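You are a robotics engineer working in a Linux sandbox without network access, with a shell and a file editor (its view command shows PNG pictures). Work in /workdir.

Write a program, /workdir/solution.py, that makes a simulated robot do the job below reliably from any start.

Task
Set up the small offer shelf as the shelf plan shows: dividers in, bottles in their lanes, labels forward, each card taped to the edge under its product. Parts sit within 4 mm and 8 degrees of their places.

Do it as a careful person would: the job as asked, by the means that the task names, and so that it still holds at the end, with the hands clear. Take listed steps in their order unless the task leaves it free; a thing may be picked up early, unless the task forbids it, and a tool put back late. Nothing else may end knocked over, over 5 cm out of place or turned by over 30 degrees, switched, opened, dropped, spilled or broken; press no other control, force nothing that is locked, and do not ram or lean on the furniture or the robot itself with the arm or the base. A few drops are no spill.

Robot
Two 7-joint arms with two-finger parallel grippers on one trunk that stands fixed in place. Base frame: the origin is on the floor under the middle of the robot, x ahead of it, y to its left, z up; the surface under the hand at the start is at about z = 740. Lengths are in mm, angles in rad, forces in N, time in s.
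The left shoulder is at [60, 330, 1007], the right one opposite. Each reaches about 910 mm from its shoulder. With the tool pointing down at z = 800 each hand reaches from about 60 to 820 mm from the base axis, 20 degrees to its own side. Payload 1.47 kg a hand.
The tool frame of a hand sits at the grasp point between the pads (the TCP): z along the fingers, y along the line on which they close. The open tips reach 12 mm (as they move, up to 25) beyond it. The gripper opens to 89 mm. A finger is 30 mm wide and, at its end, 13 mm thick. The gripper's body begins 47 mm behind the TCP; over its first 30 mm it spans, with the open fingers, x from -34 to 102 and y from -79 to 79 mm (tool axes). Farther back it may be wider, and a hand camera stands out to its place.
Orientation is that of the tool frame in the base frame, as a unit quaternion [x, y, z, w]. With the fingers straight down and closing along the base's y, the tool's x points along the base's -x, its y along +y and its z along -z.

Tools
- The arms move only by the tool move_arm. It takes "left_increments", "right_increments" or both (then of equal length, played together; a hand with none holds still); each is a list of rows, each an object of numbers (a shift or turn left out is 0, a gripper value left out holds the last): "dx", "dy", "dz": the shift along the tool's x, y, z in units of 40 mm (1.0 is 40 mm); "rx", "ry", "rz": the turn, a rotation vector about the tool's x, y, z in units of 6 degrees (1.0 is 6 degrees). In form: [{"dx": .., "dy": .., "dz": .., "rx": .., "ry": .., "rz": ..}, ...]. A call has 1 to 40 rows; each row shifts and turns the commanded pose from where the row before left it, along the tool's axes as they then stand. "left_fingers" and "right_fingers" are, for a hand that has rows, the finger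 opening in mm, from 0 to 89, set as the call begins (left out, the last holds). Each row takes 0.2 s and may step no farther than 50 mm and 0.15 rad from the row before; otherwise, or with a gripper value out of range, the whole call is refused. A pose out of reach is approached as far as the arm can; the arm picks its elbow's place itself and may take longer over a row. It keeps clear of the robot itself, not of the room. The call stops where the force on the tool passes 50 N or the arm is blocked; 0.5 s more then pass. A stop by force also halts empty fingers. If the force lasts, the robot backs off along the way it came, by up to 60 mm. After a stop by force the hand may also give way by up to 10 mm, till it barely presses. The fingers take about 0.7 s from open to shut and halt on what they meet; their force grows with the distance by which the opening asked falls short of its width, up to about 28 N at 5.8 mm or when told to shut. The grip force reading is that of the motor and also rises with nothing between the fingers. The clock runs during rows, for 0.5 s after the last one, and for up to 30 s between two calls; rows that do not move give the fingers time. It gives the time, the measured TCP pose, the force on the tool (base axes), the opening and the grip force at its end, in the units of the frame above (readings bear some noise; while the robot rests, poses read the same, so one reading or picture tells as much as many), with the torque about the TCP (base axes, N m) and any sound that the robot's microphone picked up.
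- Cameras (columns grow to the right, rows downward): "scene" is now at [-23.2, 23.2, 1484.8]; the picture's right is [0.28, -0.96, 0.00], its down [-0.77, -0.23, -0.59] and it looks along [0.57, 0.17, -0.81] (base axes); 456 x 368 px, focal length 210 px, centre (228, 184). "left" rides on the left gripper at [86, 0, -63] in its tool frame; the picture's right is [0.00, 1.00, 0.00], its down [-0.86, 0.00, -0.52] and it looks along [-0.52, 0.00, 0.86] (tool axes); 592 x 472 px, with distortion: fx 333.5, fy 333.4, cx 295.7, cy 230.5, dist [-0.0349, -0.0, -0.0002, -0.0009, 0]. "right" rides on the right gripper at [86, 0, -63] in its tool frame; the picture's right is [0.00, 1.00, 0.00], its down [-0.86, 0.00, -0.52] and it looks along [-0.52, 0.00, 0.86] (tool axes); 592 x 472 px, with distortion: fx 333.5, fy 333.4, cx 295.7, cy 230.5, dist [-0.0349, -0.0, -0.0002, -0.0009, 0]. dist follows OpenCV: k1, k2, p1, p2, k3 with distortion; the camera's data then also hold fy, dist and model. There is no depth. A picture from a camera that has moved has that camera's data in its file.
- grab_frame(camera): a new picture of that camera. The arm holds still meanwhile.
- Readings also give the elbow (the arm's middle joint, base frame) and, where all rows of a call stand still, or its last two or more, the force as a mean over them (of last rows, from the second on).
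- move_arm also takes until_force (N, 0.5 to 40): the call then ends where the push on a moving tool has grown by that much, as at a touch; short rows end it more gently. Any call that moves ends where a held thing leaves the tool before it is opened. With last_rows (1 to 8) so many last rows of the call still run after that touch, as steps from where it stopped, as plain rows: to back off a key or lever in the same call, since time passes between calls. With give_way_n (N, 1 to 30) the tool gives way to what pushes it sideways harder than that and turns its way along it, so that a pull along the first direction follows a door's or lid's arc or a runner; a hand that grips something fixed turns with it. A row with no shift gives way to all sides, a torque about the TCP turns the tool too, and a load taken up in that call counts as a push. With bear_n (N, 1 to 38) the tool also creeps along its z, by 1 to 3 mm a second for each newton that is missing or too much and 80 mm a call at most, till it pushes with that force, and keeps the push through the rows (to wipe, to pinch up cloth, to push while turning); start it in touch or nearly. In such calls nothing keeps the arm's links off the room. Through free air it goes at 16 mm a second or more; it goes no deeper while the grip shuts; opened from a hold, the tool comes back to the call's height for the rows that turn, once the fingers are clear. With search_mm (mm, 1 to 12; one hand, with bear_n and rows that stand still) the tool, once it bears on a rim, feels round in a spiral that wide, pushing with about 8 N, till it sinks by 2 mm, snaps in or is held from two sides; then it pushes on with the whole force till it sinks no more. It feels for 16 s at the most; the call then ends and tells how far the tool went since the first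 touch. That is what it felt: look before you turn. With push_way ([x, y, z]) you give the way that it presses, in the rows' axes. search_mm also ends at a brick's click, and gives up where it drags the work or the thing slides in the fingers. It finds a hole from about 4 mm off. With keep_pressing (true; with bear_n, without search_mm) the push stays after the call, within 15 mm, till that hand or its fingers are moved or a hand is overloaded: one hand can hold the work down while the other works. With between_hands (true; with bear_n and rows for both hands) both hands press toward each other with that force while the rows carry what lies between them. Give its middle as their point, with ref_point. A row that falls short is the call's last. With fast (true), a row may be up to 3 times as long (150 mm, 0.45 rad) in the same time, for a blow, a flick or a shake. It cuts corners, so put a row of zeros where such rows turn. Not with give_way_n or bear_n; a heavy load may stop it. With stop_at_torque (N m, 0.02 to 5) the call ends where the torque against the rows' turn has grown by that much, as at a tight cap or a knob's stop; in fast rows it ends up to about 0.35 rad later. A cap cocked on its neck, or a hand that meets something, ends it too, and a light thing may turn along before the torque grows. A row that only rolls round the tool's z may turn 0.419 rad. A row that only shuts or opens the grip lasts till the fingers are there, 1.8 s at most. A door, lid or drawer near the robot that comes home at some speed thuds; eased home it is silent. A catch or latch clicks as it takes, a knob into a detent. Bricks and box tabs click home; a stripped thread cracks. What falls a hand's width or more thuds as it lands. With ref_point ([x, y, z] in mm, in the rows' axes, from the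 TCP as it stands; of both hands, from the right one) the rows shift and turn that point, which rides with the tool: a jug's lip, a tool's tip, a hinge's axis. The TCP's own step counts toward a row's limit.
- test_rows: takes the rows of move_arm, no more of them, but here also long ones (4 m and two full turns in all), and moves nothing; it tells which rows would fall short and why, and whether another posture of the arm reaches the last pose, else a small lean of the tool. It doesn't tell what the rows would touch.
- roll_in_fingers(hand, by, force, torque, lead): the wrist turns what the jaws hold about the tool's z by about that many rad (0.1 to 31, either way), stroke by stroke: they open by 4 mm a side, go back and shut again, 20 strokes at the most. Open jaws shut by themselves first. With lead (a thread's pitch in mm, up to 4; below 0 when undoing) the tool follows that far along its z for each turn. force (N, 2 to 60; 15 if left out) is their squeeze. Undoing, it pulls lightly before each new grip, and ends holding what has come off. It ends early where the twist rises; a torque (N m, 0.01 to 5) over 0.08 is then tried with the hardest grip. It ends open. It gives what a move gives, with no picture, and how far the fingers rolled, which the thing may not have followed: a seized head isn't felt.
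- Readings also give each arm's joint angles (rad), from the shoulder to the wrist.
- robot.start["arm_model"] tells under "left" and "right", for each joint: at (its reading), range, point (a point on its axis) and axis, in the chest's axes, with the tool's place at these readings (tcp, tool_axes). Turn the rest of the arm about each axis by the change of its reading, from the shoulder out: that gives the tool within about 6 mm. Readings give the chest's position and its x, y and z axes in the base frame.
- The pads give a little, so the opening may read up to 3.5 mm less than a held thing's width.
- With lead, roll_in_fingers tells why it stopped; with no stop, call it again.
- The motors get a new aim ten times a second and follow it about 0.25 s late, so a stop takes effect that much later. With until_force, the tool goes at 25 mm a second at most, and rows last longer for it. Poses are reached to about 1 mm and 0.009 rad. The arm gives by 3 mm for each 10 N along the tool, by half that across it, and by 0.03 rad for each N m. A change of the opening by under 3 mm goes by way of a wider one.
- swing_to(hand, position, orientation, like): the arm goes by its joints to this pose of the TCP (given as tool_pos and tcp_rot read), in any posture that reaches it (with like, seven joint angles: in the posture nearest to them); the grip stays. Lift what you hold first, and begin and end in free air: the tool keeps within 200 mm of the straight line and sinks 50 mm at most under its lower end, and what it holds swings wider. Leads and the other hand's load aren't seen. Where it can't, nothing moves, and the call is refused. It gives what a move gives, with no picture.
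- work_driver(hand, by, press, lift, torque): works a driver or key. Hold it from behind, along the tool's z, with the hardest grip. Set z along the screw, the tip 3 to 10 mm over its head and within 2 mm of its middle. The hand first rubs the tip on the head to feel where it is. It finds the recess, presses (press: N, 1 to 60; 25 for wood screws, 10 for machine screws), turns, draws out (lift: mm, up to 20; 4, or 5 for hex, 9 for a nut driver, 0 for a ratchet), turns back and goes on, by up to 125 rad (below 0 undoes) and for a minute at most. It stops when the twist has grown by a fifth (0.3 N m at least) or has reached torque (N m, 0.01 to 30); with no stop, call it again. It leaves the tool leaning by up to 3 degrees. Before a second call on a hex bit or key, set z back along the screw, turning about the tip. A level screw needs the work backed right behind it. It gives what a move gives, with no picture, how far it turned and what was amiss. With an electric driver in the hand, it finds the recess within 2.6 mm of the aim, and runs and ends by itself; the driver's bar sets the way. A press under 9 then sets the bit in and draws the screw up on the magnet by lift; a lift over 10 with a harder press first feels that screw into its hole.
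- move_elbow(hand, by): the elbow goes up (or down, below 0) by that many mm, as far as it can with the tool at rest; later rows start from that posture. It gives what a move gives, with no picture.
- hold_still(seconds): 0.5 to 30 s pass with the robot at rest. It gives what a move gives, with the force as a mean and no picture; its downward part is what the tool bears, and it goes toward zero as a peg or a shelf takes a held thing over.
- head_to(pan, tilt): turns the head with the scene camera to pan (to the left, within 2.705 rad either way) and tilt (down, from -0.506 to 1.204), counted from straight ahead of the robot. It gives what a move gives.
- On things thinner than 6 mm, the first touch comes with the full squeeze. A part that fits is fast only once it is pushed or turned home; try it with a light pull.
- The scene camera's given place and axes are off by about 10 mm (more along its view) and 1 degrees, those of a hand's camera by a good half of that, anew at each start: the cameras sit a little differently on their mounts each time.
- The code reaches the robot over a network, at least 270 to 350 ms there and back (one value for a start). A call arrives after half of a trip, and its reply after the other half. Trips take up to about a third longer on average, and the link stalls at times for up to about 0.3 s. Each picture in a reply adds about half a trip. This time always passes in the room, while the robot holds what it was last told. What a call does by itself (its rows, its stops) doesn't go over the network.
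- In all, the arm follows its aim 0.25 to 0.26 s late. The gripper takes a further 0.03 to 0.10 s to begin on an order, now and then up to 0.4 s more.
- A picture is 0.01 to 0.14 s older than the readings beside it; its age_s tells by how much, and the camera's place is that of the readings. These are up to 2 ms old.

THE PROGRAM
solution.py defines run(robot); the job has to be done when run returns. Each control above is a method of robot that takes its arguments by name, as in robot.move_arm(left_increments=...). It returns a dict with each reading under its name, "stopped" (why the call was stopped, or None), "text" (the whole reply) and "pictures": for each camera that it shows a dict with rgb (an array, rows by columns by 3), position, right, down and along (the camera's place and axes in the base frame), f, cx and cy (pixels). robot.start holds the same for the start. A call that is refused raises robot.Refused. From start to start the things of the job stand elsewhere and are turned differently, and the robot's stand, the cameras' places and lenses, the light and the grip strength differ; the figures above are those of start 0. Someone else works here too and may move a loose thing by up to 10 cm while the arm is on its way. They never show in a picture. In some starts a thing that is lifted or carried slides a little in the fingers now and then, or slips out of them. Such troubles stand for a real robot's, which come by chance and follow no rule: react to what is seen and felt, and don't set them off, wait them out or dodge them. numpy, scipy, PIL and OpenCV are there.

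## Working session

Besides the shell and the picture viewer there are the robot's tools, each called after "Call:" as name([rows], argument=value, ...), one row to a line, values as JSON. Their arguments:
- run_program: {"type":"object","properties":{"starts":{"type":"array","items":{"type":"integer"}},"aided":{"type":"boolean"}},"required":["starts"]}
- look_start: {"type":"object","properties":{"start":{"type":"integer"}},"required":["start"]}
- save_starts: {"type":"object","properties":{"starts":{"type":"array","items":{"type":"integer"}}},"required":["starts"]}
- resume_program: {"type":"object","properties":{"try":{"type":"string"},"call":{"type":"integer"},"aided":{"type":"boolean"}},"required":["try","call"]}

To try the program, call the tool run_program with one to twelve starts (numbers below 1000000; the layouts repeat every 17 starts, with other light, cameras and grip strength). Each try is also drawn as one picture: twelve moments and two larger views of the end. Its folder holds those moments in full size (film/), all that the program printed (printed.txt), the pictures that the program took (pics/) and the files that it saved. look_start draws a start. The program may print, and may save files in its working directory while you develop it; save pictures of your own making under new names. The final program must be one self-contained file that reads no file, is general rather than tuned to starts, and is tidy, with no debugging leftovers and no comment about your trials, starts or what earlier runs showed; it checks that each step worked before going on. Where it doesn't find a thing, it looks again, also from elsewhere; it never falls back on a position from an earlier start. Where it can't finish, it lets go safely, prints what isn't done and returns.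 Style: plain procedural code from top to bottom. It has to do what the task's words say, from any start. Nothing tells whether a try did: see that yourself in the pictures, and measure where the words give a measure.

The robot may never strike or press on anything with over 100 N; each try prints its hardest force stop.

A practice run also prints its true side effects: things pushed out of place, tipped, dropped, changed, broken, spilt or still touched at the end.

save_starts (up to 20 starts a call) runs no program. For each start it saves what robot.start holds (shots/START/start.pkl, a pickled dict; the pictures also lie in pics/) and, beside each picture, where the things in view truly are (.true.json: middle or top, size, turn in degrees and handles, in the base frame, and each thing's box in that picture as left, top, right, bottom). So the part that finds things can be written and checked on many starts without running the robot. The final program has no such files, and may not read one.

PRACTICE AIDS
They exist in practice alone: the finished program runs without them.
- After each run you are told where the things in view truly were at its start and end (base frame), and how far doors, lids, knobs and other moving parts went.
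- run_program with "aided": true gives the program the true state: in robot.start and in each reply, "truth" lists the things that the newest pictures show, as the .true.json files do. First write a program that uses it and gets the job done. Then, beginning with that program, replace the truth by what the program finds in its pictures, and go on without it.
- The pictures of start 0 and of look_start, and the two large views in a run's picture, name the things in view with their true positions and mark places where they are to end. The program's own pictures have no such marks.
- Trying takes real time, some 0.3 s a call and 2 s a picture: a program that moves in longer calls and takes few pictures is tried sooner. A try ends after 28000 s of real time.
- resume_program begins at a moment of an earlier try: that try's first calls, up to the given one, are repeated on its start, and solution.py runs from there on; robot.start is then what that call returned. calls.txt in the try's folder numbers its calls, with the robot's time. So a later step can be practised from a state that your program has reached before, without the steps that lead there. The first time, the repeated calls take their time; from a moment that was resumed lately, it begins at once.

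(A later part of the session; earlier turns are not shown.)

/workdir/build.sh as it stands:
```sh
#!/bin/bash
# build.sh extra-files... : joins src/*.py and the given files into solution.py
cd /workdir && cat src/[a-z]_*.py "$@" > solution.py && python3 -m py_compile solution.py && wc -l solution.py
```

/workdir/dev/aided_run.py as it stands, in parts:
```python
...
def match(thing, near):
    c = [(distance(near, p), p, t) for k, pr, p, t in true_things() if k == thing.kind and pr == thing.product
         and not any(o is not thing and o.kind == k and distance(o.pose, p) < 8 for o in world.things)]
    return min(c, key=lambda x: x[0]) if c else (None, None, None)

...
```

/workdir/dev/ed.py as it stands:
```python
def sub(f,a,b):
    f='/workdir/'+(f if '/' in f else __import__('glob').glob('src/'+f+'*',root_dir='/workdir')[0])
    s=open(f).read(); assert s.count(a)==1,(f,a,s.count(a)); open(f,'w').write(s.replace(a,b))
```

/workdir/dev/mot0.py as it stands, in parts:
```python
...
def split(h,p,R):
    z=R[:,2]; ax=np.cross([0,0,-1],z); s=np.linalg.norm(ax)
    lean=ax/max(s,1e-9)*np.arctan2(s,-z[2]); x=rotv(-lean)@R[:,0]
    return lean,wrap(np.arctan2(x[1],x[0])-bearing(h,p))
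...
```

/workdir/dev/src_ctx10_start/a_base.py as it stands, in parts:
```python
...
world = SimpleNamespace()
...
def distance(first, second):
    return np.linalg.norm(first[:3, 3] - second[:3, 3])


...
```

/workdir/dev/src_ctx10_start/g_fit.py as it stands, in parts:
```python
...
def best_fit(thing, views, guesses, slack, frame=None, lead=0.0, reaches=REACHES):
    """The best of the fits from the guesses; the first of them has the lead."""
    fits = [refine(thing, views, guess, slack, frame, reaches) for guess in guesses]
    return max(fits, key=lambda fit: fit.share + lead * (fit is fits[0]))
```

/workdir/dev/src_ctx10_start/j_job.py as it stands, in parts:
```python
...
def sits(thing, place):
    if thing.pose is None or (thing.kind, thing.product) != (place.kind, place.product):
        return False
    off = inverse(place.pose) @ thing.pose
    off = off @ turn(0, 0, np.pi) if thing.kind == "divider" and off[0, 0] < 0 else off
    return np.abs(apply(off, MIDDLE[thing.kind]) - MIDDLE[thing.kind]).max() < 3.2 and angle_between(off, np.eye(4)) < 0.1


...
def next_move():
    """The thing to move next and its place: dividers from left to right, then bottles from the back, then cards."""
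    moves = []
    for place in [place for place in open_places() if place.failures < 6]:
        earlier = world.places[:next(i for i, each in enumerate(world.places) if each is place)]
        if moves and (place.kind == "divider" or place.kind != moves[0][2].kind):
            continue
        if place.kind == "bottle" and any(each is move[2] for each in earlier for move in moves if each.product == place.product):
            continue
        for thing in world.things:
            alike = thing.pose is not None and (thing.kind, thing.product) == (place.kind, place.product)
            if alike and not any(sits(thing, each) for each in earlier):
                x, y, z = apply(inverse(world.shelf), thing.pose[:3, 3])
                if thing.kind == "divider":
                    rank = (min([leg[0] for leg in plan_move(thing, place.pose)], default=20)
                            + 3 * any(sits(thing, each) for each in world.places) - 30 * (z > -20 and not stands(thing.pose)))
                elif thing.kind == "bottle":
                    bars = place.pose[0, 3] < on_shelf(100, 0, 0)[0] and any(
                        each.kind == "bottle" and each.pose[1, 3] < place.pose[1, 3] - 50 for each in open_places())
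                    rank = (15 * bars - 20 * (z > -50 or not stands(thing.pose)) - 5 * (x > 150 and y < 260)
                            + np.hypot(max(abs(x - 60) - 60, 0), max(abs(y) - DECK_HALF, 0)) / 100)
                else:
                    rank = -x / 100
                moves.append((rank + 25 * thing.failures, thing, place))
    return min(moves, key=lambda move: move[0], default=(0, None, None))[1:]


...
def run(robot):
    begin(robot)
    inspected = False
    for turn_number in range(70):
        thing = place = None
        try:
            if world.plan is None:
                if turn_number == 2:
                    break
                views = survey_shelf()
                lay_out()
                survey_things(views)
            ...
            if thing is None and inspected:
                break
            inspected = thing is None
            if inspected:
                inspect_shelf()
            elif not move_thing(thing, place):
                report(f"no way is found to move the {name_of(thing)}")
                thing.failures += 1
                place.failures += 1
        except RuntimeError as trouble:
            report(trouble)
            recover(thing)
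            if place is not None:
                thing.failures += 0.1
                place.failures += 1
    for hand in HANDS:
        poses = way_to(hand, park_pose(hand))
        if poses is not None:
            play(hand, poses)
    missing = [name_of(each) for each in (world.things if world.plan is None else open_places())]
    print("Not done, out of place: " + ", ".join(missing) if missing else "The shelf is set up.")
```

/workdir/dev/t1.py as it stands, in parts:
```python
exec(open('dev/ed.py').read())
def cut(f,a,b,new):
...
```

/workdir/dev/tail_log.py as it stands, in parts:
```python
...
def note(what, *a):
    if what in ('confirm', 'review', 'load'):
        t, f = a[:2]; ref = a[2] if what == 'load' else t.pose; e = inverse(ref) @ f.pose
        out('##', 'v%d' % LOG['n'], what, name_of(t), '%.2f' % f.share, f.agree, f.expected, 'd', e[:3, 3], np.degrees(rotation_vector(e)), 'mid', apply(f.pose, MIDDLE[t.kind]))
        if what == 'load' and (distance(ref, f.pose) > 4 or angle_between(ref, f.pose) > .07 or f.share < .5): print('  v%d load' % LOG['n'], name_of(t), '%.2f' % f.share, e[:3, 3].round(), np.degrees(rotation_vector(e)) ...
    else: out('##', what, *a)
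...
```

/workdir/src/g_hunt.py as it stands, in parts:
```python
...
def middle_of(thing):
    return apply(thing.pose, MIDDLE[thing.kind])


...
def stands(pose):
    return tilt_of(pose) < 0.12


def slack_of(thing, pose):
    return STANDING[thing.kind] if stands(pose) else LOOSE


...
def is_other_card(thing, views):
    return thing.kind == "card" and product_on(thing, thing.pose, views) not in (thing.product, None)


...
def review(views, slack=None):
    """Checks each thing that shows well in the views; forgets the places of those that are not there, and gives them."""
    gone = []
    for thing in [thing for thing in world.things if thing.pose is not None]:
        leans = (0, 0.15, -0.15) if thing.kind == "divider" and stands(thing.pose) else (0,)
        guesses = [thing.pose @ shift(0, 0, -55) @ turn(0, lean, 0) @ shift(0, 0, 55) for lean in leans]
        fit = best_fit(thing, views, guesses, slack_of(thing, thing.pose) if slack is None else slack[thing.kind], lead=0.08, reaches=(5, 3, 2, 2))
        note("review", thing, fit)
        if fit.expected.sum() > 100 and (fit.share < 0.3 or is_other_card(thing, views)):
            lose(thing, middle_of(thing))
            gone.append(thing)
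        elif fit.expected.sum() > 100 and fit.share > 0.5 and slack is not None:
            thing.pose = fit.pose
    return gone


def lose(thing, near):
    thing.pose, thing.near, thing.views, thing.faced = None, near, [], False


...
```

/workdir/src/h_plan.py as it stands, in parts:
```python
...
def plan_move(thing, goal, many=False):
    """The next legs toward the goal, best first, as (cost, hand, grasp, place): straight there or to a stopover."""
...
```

```bash
cd /workdir; export OMP_NUM_THREADS=1 OPENBLAS_NUM_THREADS=1; python3 - <<'E'
exec(open('dev/ed.py').read())
sub('g_hunt','''    """Checks each thing that shows well in the views; forgets the places of those that are not there, and gives them."""''',
'''    """Checks each thing that shows well in the views and corrects its pose; gives those that are not there any more."""''')
sub('g_hunt','''        fit = best_fit(thing, views, guesses, slack_of(thing, thing.pose) if slack is None else slack[thing.kind], lead=0.08, reaches=(5, 3, 2, 2))
        note("review", thing, fit)
        if fit.expected.sum() > 100 and (fit.share < 0.3 or is_other_card(thing, views)):
            lose(thing, middle_of(thing))
            gone.append(thing)
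        elif fit.expected.sum() > 100 and fit.share > 0.5 and slack is not None:
            thing.pose = fit.pose
''','''        play_of = slack_of(thing, thing.pose) if slack is None else slack[thing.kind]
        fit = best_fit(thing, views, guesses, play_of, lead=0.08, reaches=(5, 3, 2, 2))
        note("review", thing, fit)
        if fit.expected.sum() < 100:
            continue
        if fit.share < 0.3 or is_other_card(thing, views):
            lose(thing, middle_of(thing))
            gone.append(thing)
        elif fit.share > 0.5 and (slack is not None or (fit.share > 0.65 and distance(fit.pose, thing.pose) > 4)):
            thing.pose, thing.views = fit.pose, []
''')
sub('j_job','''                    rank = (min([leg[0] for leg in plan_move(thing, place.pose)], default=20)
                            + 3 * any(sits(thing, each) for each in world.places) - 30 * (z > -20 and not stands(thing.pose)))''',
'''                    seated = any(sits(thing, each) for each in world.places)
                    rank = (min([leg[0] for leg in plan_move(thing, place.pose)], default=20 + 500 * seated)
                            + 3 * seated - 30 * (z > -20 and not stands(thing.pose)))''')
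sub('j_job','''                place.failures += 1
        except''','''                place.failures += 1
            elif sits(thing, place):
                for each in world.places:
                    each.failures = min(each.failures, 3)
        except''')
sub('j_job','if place.failures < 6]','if place.failures < 5]')
sub('j_job','range(70)','range(100)')
E
grep -h "review" runs/029*/moves.txt runs/026*/moves.txt | awk '{print}' | python3 -c "
import sys,re,numpy as np
for l in sys.stdin:
    m=re.match(r'## (v\d+) review (.*?) (\d\.\d\d) \[(.*?)\] \[(.*?)\] d \[(.*?)\] \[(.*?)\]',l)
    if not m: continue
    ex=sum(map(int,m[5].split())); d=np.array(m[6].split(),float); r=np.array(m[7].split(),float)
    if ex>100 and (np.linalg.norm(d)>2.5 or float(m[3])<.5): print(m[1],m[2],m[3],ex,d,r)
"
```

```text
v57 divider 0.92 183 [ 7.33  1.44 -0.21] [ 0.    8.33 -0.21]
v60 divider 0.91 190 [ 6.85 -0.08 -0.47] [-0.03  8.49 -0.27]
v63 divider 0.83 133 [ 7.32  2.18 -0.54] [ 0.    8.52 -0.05]
v66 divider 0.79 139 [5.43 0.58 0.12] [0.05 8.49 0.67]
v192 divider 0.90 187 [7.19 1.51 0.51] [-0.26  7.55 -0.21]
v199 divider 0.77 177 [-3.93  4.21  3.39] [ 0.73 -0.28  0.97]
```

```bash
cd /workdir; cat > final.sh <<'E'
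#!/bin/bash
# joins src/*.py into solution.py without the development hooks
cd /workdir && cat src/[a-z]_*.py | grep -v -E '^\s*(note\(|world\.dbg)' > solution.py && python3 -m py_compile solution.py && wc -l solution.py
E
chmod +x final.sh; ./final.sh; python3 -c "import black" ; python3 -c "import pyflakes"; python3 -c "import pycodestyle"; awk 'length>120' solution.py | wc -l;  awk 'length>130' solution.py | wc -l; awk 'length>120 {print FILENAME":"FNR": "$0}' src/[a-f]_*.py src/g_*.py
```

```text
2152 solution.py
81
23
src/c_motion.py:99:     return balls if world.load[hand] is None else np.vstack([balls, thing_balls(world.load[hand], inverse(world.grasp[hand].pose))])
src/c_motion.py:150:         vias = [shift(*offset, level - apply(pose, pivot)[2]) @ pose for pose, offset in zip((start, middle, goal), stray)]
src/c_motion.py:153:         weights = 1 if hazard is None else hazard(np.linspace(points[:-1], points[1:], 12).reshape(-1, 3)).reshape(12, -1).mean(0)
src/c_motion.py:180:         track = follow(hand, poses, joints) if free([pose for leg in legs for pose in between(hand, *leg, 10)]) else None
src/c_motion.py:248:     """Takes the empty hand by its joints to the goal, in the easy posture. False if that would not be through free air."""
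src/d_camera.py:41:         camera=camera, given=given, rgb=rgb, features={}, focal=np.array([picture["f"], picture.get("fy", picture["f"])]),
src/d_camera.py:48:         for side, (inner, outer, short) in itertools.product((-1, 1), ((-1, 12, 0), (3, 22, 28), (6, 46 - opening / 8, 52))):
src/d_camera.py:81:             if joints is not None and gaps(np.vstack([carried(balls, [pose])[0], link_balls(hand, joints)]), room, arm).min() > 30:
src/e_shelf.py:14:     """Where the picture shows the outline, with the colour inside it: (the points seen, their pixels, the normals there)."""
src/e_shelf.py:86:                     for image, pattern in ((blueness, deck / deck.sum() - around / around.sum()), (lines, slots / slots.sum())))
src/f_colour.py:8:     "surface cleaner": ((102, 152), (0.12, 0.42), (80, 400)), "surface cleaner cap": ((140, 176), (0.2, 0.65), (30, 135)),
src/f_colour.py:52:             image = (within((hue + 90) % 360 - 90, hues, (hues[1] - hues[0]) / 3) * within(saturation, saturations, 0.08)
src/f_colour.py:138:     shown = np.array([[likeness(views, [(product, 1, drawn(y + np.arange(-24, 15, 4), range(154, 173, 4)), 0)], pose[None])[0]
src/g_fit.py:68:     uncovered = [cv2.pointPolygonTest(corners, tuple(pixel), True) < -2 for pixel in project(view, apply(pose, body[:, :3]))]
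src/g_fit.py:75:         facing = ((eye - spots) * normals).sum(1) / np.linalg.norm(eye - spots, axis=1) / np.linalg.norm(normals, axis=1)
src/g_fit.py:76:         rows = np.column_stack([spots, np.tile(along, (len(spots), 1)), np.sign(spots - (0, 0, 50)) * inward, np.full(len(spots), ANY)])
src/g_fit.py:131:         slopes = np.column_stack([(np.concatenate(residuals(values + probe)) - miss) * 1e3 for probe in np.eye(6) / 1e3])
src/g_fit.py:138:     return SimpleNamespace(pose=placed(values), share=agree.sum() / (expected.sum() + 10), agree=agree, expected=expected)
src/g_hunt.py:42:         around = np.vstack([grid((0,), (-42, 42), (10, 55, 100)), grid((0,), (-18, 0, 18), (-16,)), grid((0,), (-26, 26), (146,))])
src/g_hunt.py:43:         return pattern if standing else pattern + [(thing.product, 0.15, grid((0,), (-14, 0, 14), (6,)), 0), (thing.product, -0.5, around, 0)]
src/g_hunt.py:46:         return [("header", 0.3, grid((0,), ys, (-3, -12.5)), -1), (thing.product + " card", 0.45, grid((0,), ys, (-18, -29)), -1),
src/g_hunt.py:50:                 ("white line", -0.5, np.vstack([grid((0,), (-70, -62, 62, 70), (-1,)), grid((-9, 9), (-30, 0, 30), (2,))]), 0)]
src/g_hunt.py:52:             ("white patch", -0.8, np.vstack([grid((0,), (-64, 64), (-8, -27, -47)), grid((0,), (-40, 0, 40), (9, -64))]), 0)]
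src/g_hunt.py:58:     pose = turn(*Rotation.align_vectors([(0, 0, 1)], [pose[:3, axis] * np.copysign(1, pose[2, axis])])[0].as_rotvec()) @ pose
src/g_hunt.py:68:             flat = laid_flat(thing, max(poses, key=lambda each: abs(each[2, 0])), apply(pose, (0, 0, 60))) @ shift(0, 0, 16)
src/g_hunt.py:107:         spots = np.vstack([spots + (0, 0, height) for height in ((20, 45, 70) if thing.kind == "bottle" else (3, 22, 42, 62))])
src/g_hunt.py:109:         tilts = [turn(0, tilt, 0) for tilt in (1.57, 1.9, 1.15, 0.7, 0.3, 0)] + [turn(0, 1.57, 0) @ turn(0, 0, 0.5), turn(1.57, 0, 0)]
src/g_hunt.py:110:         attitudes, spread = np.array([yaw @ tilt for yaw in yaws for tilt in tilts]), np.array([5, 5, 5, 0.12, 0.12, 0.12])
src/g_hunt.py:160:     """1 if the coloured label is on the front of a bottle at that pose, -1 if it is on its back, 0 if the view does not tell.
src/g_hunt.py:181:     """Turns the bottle's frame so that its front is the side with the coloured label, if the view tells which that is."""
src/g_hunt.py:204:     """Looks closely at a thing's face before it is moved: is it the right card, which way does a bottle's label point?"""
src/g_hunt.py:285:             new = look_round(x, y, apply(turn(0, 0, np.ceil(things[0].searches) - 1), ((-170, 0, 230), (30, 110, 300), (30, -110, 300))))
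src/g_hunt.py:313:                                       ((50, 130, 230), (75, 110, 0), side * 1.7), ((-70, 90, 300), (210, 20, 30), None)):
src/g_hunt.py:314:                 view = look(hand, on_shelf(eye[0] + offset, side * eye[1], eye[2]), on_shelf(target[0], side * target[1], target[2]), roll)
src/g_hunt.py:331:     bottles, dividers, cards = ([thing for thing in world.things if thing.kind == kind] for kind in ("bottle", "divider", "card"))Traceback (most recent call last):
  File "<string>", line 1, in <module>
    import black
ModuleNotFoundError: No module named 'black'
Traceback (most recent call last):
  File "<string>", line 1, in <module>
    import pyflakes
ModuleNotFoundError: No module named 'pyflakes'
Traceback (most recent call last):
  File "<string>", line 1, in <module>
    import pycodestyle
ModuleNotFoundError: No module named 'pycodestyle'
```

```bash
cd /workdir; grep -c truth src/*.py; ./build.sh dev/tail_log.py; df -h . | tail -1; du -sh runs
```

```text
src/a_base.py:0
src/b_arm.py:0
src/c_motion.py:0
src/d_camera.py:0
src/e_shelf.py:0
src/f_colour.py:0
src/g_fit.py:0
src/g_hunt.py:0
src/h_plan.py:0
src/i_handle.py:0
src/j_job.py:0
2240 solution.py
/dev/vda        252G  5.6G   76G   7% /
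4.0G	runs
```

Call:
run_program(starts=[61,62,63,64,65,66,67,68,69,70], aided=true)

```text
start 61: the program ran to its end; ended at 1685 s after 622 calls; force stops 0; side effects: none; picture: runs/030_start61/film.png
truly, at the start (base frame, mm): shelf divider middle [368.0, -472.0, 775.0], turned -22.0 degrees; shelf divider middle [414.0, -491.0, 775.0], turned -22.0 degrees; shelf divider middle [460.0, -510.0, 775.0], turned -22.0 degrees; shelf divider middle [507.0, -528.0, 775.0], turned -22.0 degrees; shelf divider middle [553.0, -547.0, 775.0], turned -22.0 degrees; small floor wash bottle middle [356.0, 236.0, 816.0], turned 76.0 degrees; small floor wash bottle middle [542.0, 258.0, 816.0], turned -162.0 degrees; small surface cleaner bottle middle [667.0, 58.0, 816.0], turned -72.0 degrees; small surface cleaner bottle middle [581.0, 164.0, 816.0], turned -107.0 degrees; small bath cleaner bottle middle [772.0, 232.0, 816.0], turned -139.0 degrees; small bath cleaner bottle middle [482.0, 174.0, 816.0], turned -70.0 degrees; small toilet gel bottle middle [360.0, 130.0, 816.0], turned -179.0 degrees; small toilet gel bottle middle [408.0, -40.0, 816.0], turned 114.0 degrees; floor wash card middle [323.0, -221.0, 778.0], turned -92.0 degrees; surface cleaner card middle [332.0, 3.0, 778.0], turned -92.0 degrees; bath cleaner card middle [319.0, -333.0, 778.0], turned -92.0 degrees
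truly, at the end (base frame, mm): shelf divider middle [550.0, -374.0, 860.0], turned -90.0 degrees; shelf divider middle [548.0, -266.0, 860.0], turned -90.0 degrees; shelf divider middle [548.0, -158.0, 860.0], turned -90.0 degrees; shelf divider middle [549.0, 58.0, 860.0], turned -90.0 degrees; shelf divider middle [548.0, -50.0, 860.0], turned -90.0 degrees; small floor wash bottle middle [547.0, 4.0, 921.0], turned -89.0 degrees; small floor wash bottle middle [592.0, 4.0, 921.0], turned -90.0 degrees; small surface cleaner bottle middle [590.0, -103.0, 921.0], turned -90.0 degrees; small surface cleaner bottle middle [547.0, -104.0, 921.0], turned -90.0 degrees; small bath cleaner bottle middle [548.0, -214.0, 921.0], turned -91.0 degrees; small bath cleaner bottle middle [591.0, -212.0, 921.0], turned -90.0 degrees; small toilet gel bottle middle [547.0, -320.0, 921.0], turned -89.0 degrees; small toilet gel bottle middle [593.0, -319.0, 921.0], turned -89.0 degrees; floor wash card middle [469.0, 3.0, 819.0], turned -90.0 degrees; surface cleaner card middle [470.0, -106.0, 819.0], turned -90.0 degrees; bath cleaner card middle [470.0, -213.0, 820.0], turned -90.0 degrees
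  v20 load divider 0.87 [-1. -1. -5.] [ 0. -0. -0.]
  v22 load divider 0.72 [ 0. -5.  0.] [-0.  0.  0.]
  v26 load divider 0.87 [-0.  4. -0.] [ 0. -0.  0.]
  v31 load divider 0.83 [0. 5. 1.] [0. 0. 0.]
  v38 load divider 0.84 [ -0.  -2. -22.] [ 1.  0. -0.]
  v54 load divider 0.72 [-0.  1. -4.] [-1.  0.  0.]
  v107 load bath cleaner bottle 0.80 [-0.  0. -2.] [ 0. -0. -4.]
  v151 load floor wash card 0.91 [ 1.  0. -2.] [-6. -0. -0.]
The shelf is set up.
[dev] real 3360 s, cpu 474 s, calls 622, pictures 171, clock 1685

start 62: the program ran to its end; ended at 1642 s after 604 calls; force stops 0; side effects: none; picture: runs/030_start62/film.png
truly, at the start (base frame, mm): shelf divider middle [469.0, -191.0, 775.0], turned -34.0 degrees; shelf divider middle [511.0, -219.0, 775.0], turned -34.0 degrees; shelf divider middle [552.0, -247.0, 775.0], turned -34.0 degrees; shelf divider middle [594.0, -274.0, 775.0], turned -34.0 degrees; shelf divider middle [636.0, -302.0, 775.0], turned -34.0 degrees; small floor wash bottle middle [625.0, 90.0, 816.0], turned -123.0 degrees; small floor wash bottle middle [583.0, 383.0, 816.0], turned 178.0 degrees; small surface cleaner bottle middle [285.0, 446.0, 816.0], turned 103.0 degrees; small surface cleaner bottle middle [404.0, 464.0, 816.0], turned 48.0 degrees; small bath cleaner bottle middle [380.0, 376.0, 816.0], turned 162.0 degrees; small bath cleaner bottle middle [377.0, 254.0, 816.0], turned 119.0 degrees; small toilet gel bottle middle [510.0, 421.0, 816.0], turned -105.0 degrees; small toilet gel bottle middle [628.0, 449.0, 816.0], turned -138.0 degrees; floor wash card middle [305.0, -77.0, 778.0], turned -94.0 degrees; surface cleaner card middle [319.0, 146.0, 778.0], turned -94.0 degrees;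 bath cleaner card middle [298.0, -189.0, 778.0], turned -94.0 degrees
truly, at the end (base frame, mm): shelf divider middle [499.0, 308.0, 860.0], turned 90.0 degrees; shelf divider middle [499.0, 92.0, 860.0], turned 90.0 degrees; shelf divider middle [498.0, 200.0, 860.0], turned -90.0 degrees; shelf divider middle [498.0, -15.0, 860.0], turned -90.0 degrees; shelf divider middle [498.0, -124.0, 860.0], turned -90.0 degrees; small floor wash bottle middle [542.0, 255.0, 921.0], turned -90.0 degrees; small floor wash bottle middle [498.0, 253.0, 921.0], turned -89.0 degrees; small surface cleaner bottle middle [498.0, 145.0, 921.0], turned -90.0 degrees; small surface cleaner bottle middle [543.0, 146.0, 921.0], turned -90.0 degrees; small bath cleaner bottle middle [498.0, 36.0, 921.0], turned -89.0 degrees; small bath cleaner bottle middle [544.0, 38.0, 921.0], turned -90.0 degrees; small toilet gel bottle middle [542.0, -70.0, 921.0], turned -90.0 degrees; small toilet gel bottle middle [498.0, -71.0, 921.0], turned -89.0 degrees; floor wash card middle [419.0, 252.0, 820.0], turned -90.0 degrees; surface cleaner card middle [419.0, 144.0, 820.0], turned -90.0 degrees; bath cleaner card middle [419.0, 36.0, 821.0], turned -90.0 degrees
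The shelf is set up.
[dev] real 3255 s, cpu 414 s, calls 604, pictures 162, clock 1642

start 63: the program ran to its end; ended at 1678 s after 572 calls; force stops 0; side effects: none; picture: runs/030_start63/film.png
truly, at the start (base frame, mm): shelf divider middle [372.0, -362.0, 775.0], turned 8.0 degrees; shelf divider middle [421.0, -355.0, 775.0], turned 8.0 degrees; shelf divider middle [471.0, -348.0, 775.0], turned 8.0 degrees; shelf divider middle [520.0, -341.0, 775.0], turned 8.0 degrees; shelf divider middle [570.0, -334.0, 775.0], turned 8.0 degrees; small floor wash bottle middle [395.0, 113.0, 816.0], turned -91.0 degrees; small floor wash bottle middle [639.0, -14.0, 816.0], turned -166.0 degrees; small surface cleaner bottle middle [670.0, 266.0, 816.0], turned -129.0 degrees; small surface cleaner bottle middle [493.0, 271.0, 816.0], turned 13.0 degrees; small bath cleaner bottle middle [313.0, 296.0, 816.0], turned 138.0 degrees; small bath cleaner bottle middle [311.0, 412.0, 816.0], turned 141.0 degrees; small toilet gel bottle middle [603.0, 374.0, 816.0], turned 106.0 degrees; small toilet gel bottle middle [436.0, 375.0, 816.0], turned -28.0 degrees; floor wash card middle [325.0, -74.0, 778.0], turned -93.0 degrees; surface cleaner card middle [337.0, 150.0, 778.0], turned -93.0 degrees; bath cleaner card middle [319.0, -185.0, 778.0], turned -93.0 degrees
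truly, at the end (base frame, mm): shelf divider middle [499.0, -8.0, 860.0], turned -90.0 degrees; shelf divider middle [499.0, 100.0, 860.0], turned -90.0 degrees; shelf divider middle [497.0, 208.0, 860.0], turned -90.0 degrees; shelf divider middle [498.0, -116.0, 860.0], turned -90.0 degrees; shelf divider middle [499.0, -224.0, 860.0], turned 90.0 degrees; small floor wash bottle middle [498.0, 153.0, 921.0], turned -91.0 degrees; small floor wash bottle middle [541.0, 153.0, 921.0], turned -90.0 degrees; small surface cleaner bottle middle [498.0, 45.0, 921.0], turned -90.0 degrees; small surface cleaner bottle middle [541.0, 45.0, 921.0], turned -90.0 degrees; small bath cleaner bottle middle [541.0, -63.0, 921.0], turned -91.0 degrees; small bath cleaner bottle middle [496.0, -63.0, 921.0], turned -90.0 degrees; small toilet gel bottle middle [497.0, -170.0, 921.0], turned -91.0 degrees; small toilet gel bottle middle [542.0, -169.0, 921.0], turned -90.0 degrees; floor wash card middle [419.0, 153.0, 821.0], turned -90.0 degrees; surface cleaner card middle [419.0, 45.0, 820.0], turned -90.0 degrees; bath cleaner card middle [420.0, -63.0, 821.0], turned -90.0 degrees
The shelf is set up.
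[dev] real 3231 s, cpu 463 s, calls 572, pictures 162, clock 1678

start 64: the program ran to its end; ended at 2081 s after 772 calls; force stops 0; side effects: none; picture: runs/030_start64/film.png
truly, at the start (base frame, mm): shelf divider middle [294.0, -216.0, 775.0], turned -32.0 degrees; shelf divider middle [336.0, -242.0, 775.0], turned -32.0 degrees; shelf divider middle [379.0, -269.0, 775.0], turned -32.0 degrees; shelf divider middle [421.0, -295.0, 775.0], turned -32.0 degrees; shelf divider middle [464.0, -322.0, 775.0], turned -32.0 degrees; small floor wash bottle middle [589.0, 208.0, 817.0], turned 98.0 degrees; small floor wash bottle middle [661.0, 444.0, 816.0], turned -141.0 degrees; small surface cleaner bottle middle [340.0, 369.0, 816.0], turned 94.0 degrees; small surface cleaner bottle middle [559.0, 412.0, 816.0], turned -91.0 degrees; small bath cleaner bottle middle [385.0, 211.0, 816.0], turned 176.0 degrees; small bath cleaner bottle middle [439.0, 418.0, 816.0], turned 40.0 degrees; small toilet gel bottle middle [270.0, 368.0, 816.0], turned 134.0 degrees; small toilet gel bottle middle [675.0, 287.0, 816.0], turned -162.0 degrees; floor wash card middle [287.0, 32.0, 778.0], turned -89.0 degrees; surface cleaner card middle [281.0, 256.0, 778.0], turned -89.0 degrees; bath cleaner card middle [289.0, -80.0, 778.0], turned -89.0 degrees
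truly, at the end (base frame, mm): shelf divider middle [499.0, 92.0, 860.0], turned 90.0 degrees; shelf divider middle [499.0, 200.0, 860.0], turned 90.0 degrees; shelf divider middle [499.0, 308.0, 860.0], turned 90.0 degrees; shelf divider middle [498.0, -124.0, 860.0], turned -90.0 degrees; shelf divider middle [499.0, -16.0, 860.0], turned -90.0 degrees; small floor wash bottle middle [543.0, 254.0, 921.0], turned -90.0 degrees; small floor wash bottle middle [499.0, 252.0, 921.0], turned -89.0 degrees; small surface cleaner bottle middle [498.0, 145.0, 921.0], turned -89.0 degrees; small surface cleaner bottle middle [543.0, 146.0, 921.0], turned -90.0 degrees; small bath cleaner bottle middle [541.0, 38.0, 921.0], turned -91.0 degrees; small bath cleaner bottle middle [498.0, 38.0, 921.0], turned -89.0 degrees; small toilet gel bottle middle [497.0, -71.0, 921.0], turned -90.0 degrees; small toilet gel bottle middle [542.0, -70.0, 921.0], turned -90.0 degrees; floor wash card middle [420.0, 252.0, 819.0], turned -90.0 degrees; surface cleaner card middle [420.0, 144.0, 819.0], turned -90.0 degrees; bath cleaner card middle [420.0, 36.0, 819.0], turned -90.0 degrees
  v27 load divider 0.82 [-0.  2. -4.] [-0. -0. -0.]
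470 s c161 v46: a move was stopped: stopped in row 8 (right hand): the held thing left the tool; the commanded pose is now the
  v49 locate divider ([459.0, -199.0, 745.0], 94)
  v53 locate divider ([522.0, -234.0, 746.0], 93)
  v62 load divider 0.66 [-0. -2. -3.] [ 5. -0.  0.]
  v138 load floor wash bottle 0.76 [-3. -3.  0.] [-1.  1. -0.]
1561 s c555 v158: the bath cleaner card has stuck to a finger
  v160 load bath cleaner card 0.84 [-0. -1. -4.] [-14.  -0.   0.]
The shelf is set up.
[dev] real 3835 s, cpu 468 s, calls 772, pictures 200, clock 2080

start 65: the program ran to its end; ended at 2005 s after 738 calls; force stops 0; side effects: none; picture: runs/030_start65/film.png
truly, at the start (base frame, mm): shelf divider middle [494.0, -513.0, 775.0], turned 11.0 degrees; shelf divider middle [543.0, -503.0, 775.0], turned 11.0 degrees; shelf divider middle [592.0, -493.0, 775.0], turned 11.0 degrees; shelf divider middle [641.0, -483.0, 775.0], turned 11.0 degrees; shelf divider middle [690.0, -473.0, 775.0], turned 11.0 degrees; small floor wash bottle middle [427.0, 249.0, 816.0], turned -23.0 degrees; small floor wash bottle middle [549.0, 212.0, 816.0], turned 169.0 degrees; small surface cleaner bottle middle [620.0, 279.0, 816.0], turned 0.0 degrees; small surface cleaner bottle middle [678.0, 92.0, 816.0], turned 78.0 degrees; small bath cleaner bottle middle [430.0, 155.0, 816.0], turned -80.0 degrees; small bath cleaner bottle middle [433.0, 72.0, 816.0], turned -58.0 degrees; small toilet gel bottle middle [443.0, -97.0, 816.0], turned -13.0 degrees; small toilet gel bottle middle [684.0, 253.0, 816.0], turned 93.0 degrees; floor wash card middle [347.0, -188.0, 778.0], turned -94.0 degrees; surface cleaner card middle [363.0, 35.0, 778.0],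 turned -94.0 degrees; bath cleaner card middle [339.0, -300.0, 778.0], turned -94.0 degrees
truly, at the end (base frame, mm): shelf divider middle [549.0, -324.0, 860.0], turned 90.0 degrees; shelf divider middle [548.0, -216.0, 860.0], turned 90.0 degrees; shelf divider middle [547.0, 108.0, 861.0], turned 90.0 degrees; shelf divider middle [548.0, 0.0, 860.0], turned 90.0 degrees; shelf divider middle [549.0, -108.0, 860.0], turned 90.0 degrees; small floor wash bottle middle [590.0, 53.0, 921.0], turned -91.0 degrees; small floor wash bottle middle [548.0, 54.0, 921.0], turned -89.0 degrees; small surface cleaner bottle middle [548.0, -55.0, 921.0], turned -90.0 degrees; small surface cleaner bottle middle [593.0, -54.0, 921.0], turned -91.0 degrees; small bath cleaner bottle middle [548.0, -161.0, 921.0], turned -92.0 degrees; small bath cleaner bottle middle [592.0, -161.0, 921.0], turned -91.0 degrees; small toilet gel bottle middle [594.0, -270.0, 921.0], turned -91.0 degrees; small toilet gel bottle middle [546.0, -271.0, 921.0], turned -89.0 degrees; floor wash card middle [469.0, 53.0, 820.0], turned -90.0 degrees; surface cleaner card middle [470.0, -56.0, 818.0], turned -90.0 degrees; bath cleaner card middle [470.0, -164.0, 819.0], turned -90.0 degrees
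  v22 load divider 0.62 [ 0. -5. -0.] [1. 0. 0.]
  v31 load divider 0.78 [ 1.  4. -0.] [0. 0. 0.]
  v33 load divider 0.70 [-0. -5. -0.] [ 0. -0. -0.]
  v42 load divider 0.89 [ 1. -1. -4.] [0. 0. 0.]
  v56 load divider 0.87 [  1.  -2. -34.] [2. 0. 0.]
891 s c334 v94: a move was stopped: stopped in row 6 (left hand): the held thing left the tool; the commanded pose is now the 
  v97 locate floor wash bottle ([549.0, 213.0, 816.0], 0)
1027 s c380 v108: no way is found to move the toilet gel bottle
The shelf is set up.
[dev] real 3930 s, cpu 702 s, calls 738, pictures 194, clock 2005

start 66: the program ran to its end; ended at 1540 s after 568 calls; force stops 0; side effects: none; picture: runs/030_start66/film.png
truly, at the start (base frame, mm): shelf divider middle [425.0, -432.0, 775.0], turned 22.0 degrees; shelf divider middle [471.0, -413.0, 775.0], turned 22.0 degrees; shelf divider middle [517.0, -394.0, 775.0], turned 22.0 degrees; shelf divider middle [564.0, -375.0, 775.0], turned 22.0 degrees; shelf divider middle [610.0, -356.0, 775.0], turned 22.0 degrees; small floor wash bottle middle [475.0, 93.0, 816.0], turned 49.0 degrees; small floor wash bottle middle [458.0, 427.0, 816.0], turned 176.0 degrees; small surface cleaner bottle middle [380.0, 405.0, 816.0], turned -22.0 degrees; small surface cleaner bottle middle [343.0, 274.0, 816.0], turned 53.0 degrees; small bath cleaner bottle middle [444.0, 321.0, 816.0], turned -163.0 degrees; small bath cleaner bottle middle [725.0, 236.0, 816.0], turned 168.0 degrees; small toilet gel bottle middle [532.0, 342.0, 816.0], turned -146.0 degrees; small toilet gel bottle middle [671.0, 392.0, 816.0], turned 46.0 degrees; floor wash card middle [369.0, -68.0, 778.0], turned -93.0 degrees; surface cleaner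 card middle [380.0, 155.0, 778.0], turned -93.0 degrees; bath cleaner card middle [363.0, -180.0, 778.0], turned -93.0 degrees
truly, at the end (base frame, mm): shelf divider middle [599.0, 208.0, 860.0], turned -90.0 degrees; shelf divider middle [598.0, -224.0, 860.0], turned 90.0 degrees; shelf divider middle [598.0, -116.0, 860.0], turned 90.0 degrees; shelf divider middle [598.0, -8.0, 860.0], turned 90.0 degrees; shelf divider middle [598.0, 100.0, 860.0], turned 90.0 degrees; small floor wash bottle middle [642.0, 153.0, 921.0], turned -90.0 degrees; small floor wash bottle middle [598.0, 155.0, 921.0], turned -90.0 degrees; small surface cleaner bottle middle [596.0, 45.0, 921.0], turned -89.0 degrees; small surface cleaner bottle middle [640.0, 46.0, 921.0], turned -90.0 degrees; small bath cleaner bottle middle [598.0, -63.0, 921.0], turned -89.0 degrees; small bath cleaner bottle middle [643.0, -63.0, 921.0], turned -91.0 degrees; small toilet gel bottle middle [641.0, -173.0, 921.0], turned -90.0 degrees; small toilet gel bottle middle [598.0, -170.0, 921.0], turned -90.0 degrees; floor wash card middle [520.0, 153.0, 820.0], turned -90.0 degrees; surface cleaner card middle [519.0, 45.0, 820.0], turned -90.0 degrees; bath cleaner card middle [520.0, -62.0, 820.0], turned -90.0 degrees
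The shelf is set up.
[dev] real 2900 s, cpu 353 s, calls 568, pictures 162, clock 1540

start 67: the program ran to its end; ended at 1969 s after 731 calls; force stops 0; side effects: none; picture: runs/030_start67/film.png
truly, at the start (base frame, mm): shelf divider middle [582.0, -267.0, 775.0], turned -1.0 degrees; shelf divider middle [632.0, -267.0, 775.0], turned -1.0 degrees; shelf divider middle [682.0, -268.0, 775.0], turned -1.0 degrees; shelf divider middle [732.0, -268.0, 775.0], turned -1.0 degrees; shelf divider middle [782.0, -269.0, 775.0], turned -1.0 degrees; small floor wash bottle middle [417.0, 369.0, 816.0], turned 96.0 degrees; small floor wash bottle middle [769.0, 500.0, 816.0], turned 158.0 degrees; small surface cleaner bottle middle [492.0, 218.0, 816.0], turned 84.0 degrees; small surface cleaner bottle middle [811.0, 416.0, 816.0], turned 53.0 degrees; small bath cleaner bottle middle [713.0, 217.0, 816.0], turned -115.0 degrees; small bath cleaner bottle middle [701.0, 340.0, 816.0], turned -151.0 degrees; small toilet gel bottle middle [454.0, 447.0, 816.0], turned 109.0 degrees; small toilet gel bottle middle [551.0, 406.0, 816.0], turned -3.0 degrees; floor wash card middle [373.0, 4.0, 778.0], turned -96.0 degrees; surface cleaner card middle [396.0, 227.0, 778.0], turned -96.0 degrees; bath cleaner card middle [362.0, -107.0, 778.0], turned -96.0 degrees
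truly, at the end (base frame, mm): shelf divider middle [597.0, 308.0, 860.0], turned 90.0 degrees; shelf divider middle [598.0, 92.0, 860.0], turned 90.0 degrees; shelf divider middle [600.0, -16.0, 860.0], turned 90.0 degrees; shelf divider middle [600.0, 200.0, 860.0], turned -90.0 degrees; shelf divider middle [598.0, -124.0, 860.0], turned -90.0 degrees; small floor wash bottle middle [641.0, 252.0, 921.0], turned -91.0 degrees; small floor wash bottle middle [596.0, 255.0, 921.0], turned -89.0 degrees; small surface cleaner bottle middle [642.0, 146.0, 921.0], turned -91.0 degrees; small surface cleaner bottle middle [596.0, 146.0, 921.0], turned -89.0 degrees; small bath cleaner bottle middle [599.0, 38.0, 921.0], turned -91.0 degrees; small bath cleaner bottle middle [643.0, 38.0, 921.0], turned -90.0 degrees; small toilet gel bottle middle [596.0, -70.0, 921.0], turned -89.0 degrees; small toilet gel bottle middle [641.0, -72.0, 921.0], turned -91.0 degrees; floor wash card middle [519.0, 253.0, 819.0], turned -90.0 degrees; surface cleaner card middle [519.0, 146.0, 820.0], turned -90.0 degrees; bath cleaner card middle [519.0, 39.0, 820.0], turned -90.0 degrees
  v99 load bath cleaner bottle 0.73 [8. 0. 1.] [ 0. -3. -2.]
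  v109 load bath cleaner bottle 0.72 [7. 0. 0.] [ 0. -3. -2.]
  v119 load bath cleaner bottle 0.71 [6. 0. 1.] [-0. -2. -2.]
  v134 load surface cleaner bottle 0.70 [ 5. -0.  1.] [-0. -2.  5.]
  v135 load surface cleaner bottle 0.64 [6. 0. 2.] [ 0. -3. -4.]
  v136 load surface cleaner bottle 0.73 [-8.  1. -2.] [0. 4. 0.]
  v137 load surface cleaner bottle 0.65 [ 7. -1.  2.] [-1. -3.  7.]
The shelf is set up.
[dev] real 3606 s, cpu 464 s, calls 731, pictures 202, clock 1969

start 68: the program ran to its end; ended at 1603 s after 595 calls; force stops 0; side effects: none; picture: runs/030_start68/film.png
truly, at the start (base frame, mm): shelf divider middle [344.0, -190.0, 775.0], turned -5.0 degrees; shelf divider middle [394.0, -194.0, 775.0], turned -5.0 degrees; shelf divider middle [443.0, -199.0, 775.0], turned -5.0 degrees; shelf divider middle [493.0, -203.0, 775.0], turned -5.0 degrees; shelf divider middle [543.0, -207.0, 775.0], turned -5.0 degrees; small floor wash bottle middle [775.0, 468.0, 816.0], turned -132.0 degrees; small floor wash bottle middle [654.0, 454.0, 816.0], turned 163.0 degrees; small surface cleaner bottle middle [698.0, 539.0, 816.0], turned -15.0 degrees; small surface cleaner bottle middle [431.0, 301.0, 816.0], turned -150.0 degrees; small bath cleaner bottle middle [664.0, 173.0, 816.0], turned 113.0 degrees; small bath cleaner bottle middle [501.0, 426.0, 816.0], turned 168.0 degrees; small toilet gel bottle middle [418.0, 544.0, 816.0], turned 44.0 degrees; small toilet gel bottle middle [530.0, 536.0, 816.0], turned -27.0 degrees; floor wash card middle [321.0, 88.0, 778.0], turned -92.0 degrees; surface cleaner card middle [328.0, 312.0, 778.0], turned -92.0 degrees; bath cleaner card middle [317.0, -24.0, 778.0], turned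 -92.0 degrees
truly, at the end (base frame, mm): shelf divider middle [549.0, 142.0, 860.0], turned 90.0 degrees; shelf divider middle [548.0, 250.0, 860.0], turned 90.0 degrees; shelf divider middle [550.0, 358.0, 860.0], turned 90.0 degrees; shelf divider middle [549.0, 34.0, 860.0], turned 90.0 degrees; shelf divider middle [550.0, -74.0, 860.0], turned 90.0 degrees; small floor wash bottle middle [549.0, 304.0, 921.0], turned -91.0 degrees; small floor wash bottle middle [591.0, 304.0, 921.0], turned -89.0 degrees; small surface cleaner bottle middle [548.0, 196.0, 921.0], turned -89.0 degrees; small surface cleaner bottle middle [591.0, 196.0, 921.0], turned -90.0 degrees; small bath cleaner bottle middle [592.0, 87.0, 921.0], turned -90.0 degrees; small bath cleaner bottle middle [549.0, 88.0, 921.0], turned -90.0 degrees; small toilet gel bottle middle [549.0, -22.0, 921.0], turned -89.0 degrees; small toilet gel bottle middle [590.0, -21.0, 921.0], turned -90.0 degrees; floor wash card middle [469.0, 303.0, 821.0], turned -90.0 degrees; surface cleaner card middle [469.0, 195.0, 819.0], turned -90.0 degrees; bath cleaner card middle [469.0, 87.0, 820.0], turned -90.0 degrees
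The shelf is set up.
[dev] real 3046 s, cpu 388 s, calls 595, pictures 169, clock 1603

start 69: the program ran to its end; ended at 1774 s after 592 calls; force stops 0; side effects: none; picture: runs/030_start69/film.png
truly, at the start (base frame, mm): shelf divider middle [445.0, -400.0, 775.0], turned 4.0 degrees; shelf divider middle [495.0, -397.0, 775.0], turned 4.0 degrees; shelf divider middle [545.0, -394.0, 775.0], turned 4.0 degrees; shelf divider middle [595.0, -391.0, 775.0], turned 4.0 degrees; shelf divider middle [645.0, -388.0, 775.0], turned 4.0 degrees; small floor wash bottle middle [364.0, 212.0, 816.0], turned -143.0 degrees; small floor wash bottle middle [736.0, 375.0, 816.0], turned -62.0 degrees; small surface cleaner bottle middle [438.0, 293.0, 816.0], turned 36.0 degrees; small surface cleaner bottle middle [392.0, -19.0, 816.0], turned 139.0 degrees; small bath cleaner bottle middle [651.0, 268.0, 816.0], turned -141.0 degrees; small bath cleaner bottle middle [314.0, 299.0, 816.0], turned -54.0 degrees; small toilet gel bottle middle [554.0, 333.0, 816.0], turned 147.0 degrees; small toilet gel bottle middle [625.0, 170.0, 816.0], turned 23.0 degrees; floor wash card middle [279.0, -187.0, 778.0], turned -95.0 degrees; surface cleaner card middle [300.0, 36.0, 778.0], turned -95.0 degrees; bath cleaner card middle [268.0, -299.0, 778.0], turned -95.0 degrees
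truly, at the end (base frame, mm): shelf divider middle [499.0, -224.0, 860.0], turned -90.0 degrees; shelf divider middle [500.0, -116.0, 860.0], turned -90.0 degrees; shelf divider middle [499.0, 100.0, 860.0], turned 90.0 degrees; shelf divider middle [499.0, -8.0, 860.0], turned 90.0 degrees; shelf divider middle [499.0, 208.0, 860.0], turned -90.0 degrees; small floor wash bottle middle [544.0, 154.0, 921.0], turned -90.0 degrees; small floor wash bottle middle [498.0, 153.0, 921.0], turned -90.0 degrees; small surface cleaner bottle middle [498.0, 46.0, 921.0], turned -90.0 degrees; small surface cleaner bottle middle [543.0, 46.0, 921.0], turned -91.0 degrees; small bath cleaner bottle middle [495.0, -61.0, 921.0], turned -89.0 degrees; small bath cleaner bottle middle [542.0, -62.0, 921.0], turned -90.0 degrees; small toilet gel bottle middle [495.0, -171.0, 921.0], turned -90.0 degrees; small toilet gel bottle middle [541.0, -170.0, 921.0], turned -90.0 degrees; floor wash card middle [419.0, 154.0, 820.0], turned -90.0 degrees; surface cleaner card middle [419.0, 45.0, 819.0], turned -90.0 degrees; bath cleaner card middle [420.0, -63.0, 820.0], turned -90.0 degrees
  v20 load divider 0.89 [-0. -0. -9.] [ 0.  0. -0.]
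731 s c250 v78: no way is found to move the toilet gel bottle
772 s c253 v79: no way is found to move the bath cleaner bottle
The shelf is set up.
[dev] real 4109 s, cpu 984 s, calls 592, pictures 165, clock 1774

start 70: the program ran to its end; ended at 1682 s after 636 calls; force stops 0; side effects: none; picture: runs/030_start70/film.png
truly, at the start (base frame, mm): shelf divider middle [465.0, -544.0, 775.0], turned 8.0 degrees; shelf divider middle [515.0, -537.0, 775.0], turned 8.0 degrees; shelf divider middle [564.0, -529.0, 775.0], turned 8.0 degrees; shelf divider middle [614.0, -522.0, 775.0], turned 8.0 degrees; shelf divider middle [663.0, -515.0, 775.0], turned 8.0 degrees; small floor wash bottle middle [837.0, 144.0, 816.0], turned -13.0 degrees; small floor wash bottle middle [675.0, 231.0, 816.0], turned -88.0 degrees; small surface cleaner bottle middle [583.0, 155.0, 816.0], turned 153.0 degrees; small surface cleaner bottle middle [750.0, 122.0, 816.0], turned -58.0 degrees; small bath cleaner bottle middle [576.0, 221.0, 816.0], turned -170.0 degrees; small bath cleaner bottle middle [464.0, 23.0, 816.0], turned 129.0 degrees; small toilet gel bottle middle [427.0, 190.0, 816.0], turned -91.0 degrees; small toilet gel bottle middle [398.0, 113.0, 816.0], turned 144.0 degrees; floor wash card middle [386.0, -233.0, 778.0], turned -87.0 degrees; surface cleaner card middle [373.0, -9.0, 778.0], turned -87.0 degrees; bath cleaner card middle [393.0, -344.0, 778.0], turned -87.0 degrees
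truly, at the end (base frame, mm): shelf divider middle [599.0, -374.0, 860.0], turned 90.0 degrees; shelf divider middle [600.0, -266.0, 860.0], turned 90.0 degrees; shelf divider middle [600.0, 58.0, 860.0], turned 90.0 degrees; shelf divider middle [599.0, -50.0, 860.0], turned 90.0 degrees; shelf divider middle [599.0, -158.0, 860.0], turned 90.0 degrees; small floor wash bottle middle [597.0, 3.0, 921.0], turned -91.0 degrees; small floor wash bottle middle [642.0, 4.0, 921.0], turned -89.0 degrees; small surface cleaner bottle middle [641.0, -105.0, 921.0], turned -91.0 degrees; small surface cleaner bottle middle [596.0, -103.0, 921.0], turned -88.0 degrees; small bath cleaner bottle middle [598.0, -211.0, 921.0], turned -90.0 degrees; small bath cleaner bottle middle [641.0, -212.0, 921.0], turned -89.0 degrees; small toilet gel bottle middle [599.0, -319.0, 921.0], turned -90.0 degrees; small toilet gel bottle middle [642.0, -319.0, 921.0], turned -91.0 degrees; floor wash card middle [519.0, 4.0, 820.0], turned -90.0 degrees; surface cleaner card middle [520.0, -104.0, 821.0], turned -90.0 degrees; bath cleaner card middle [520.0, -211.0, 820.0], turned -90.0 degrees
The shelf is set up.
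[dev] real 3077 s, cpu 374 s, calls 636, pictures 171, clock 1682
```

```bash
cd /workdir; ls runs/030_start64 | grep -v pkl; ls runs/030_start64/film
```

```text
calls.txt
film
film.png
moves.txt
pics
printed.txt
solution.py
00_0s.png
01_36s.png
02_96s.png
03_223s.png
04_321s.png
05_454s.png
06_732s.png
07_1010s.png
08_1327s.png
09_1550s.png
10_1817s.png
11_2081s.png
```

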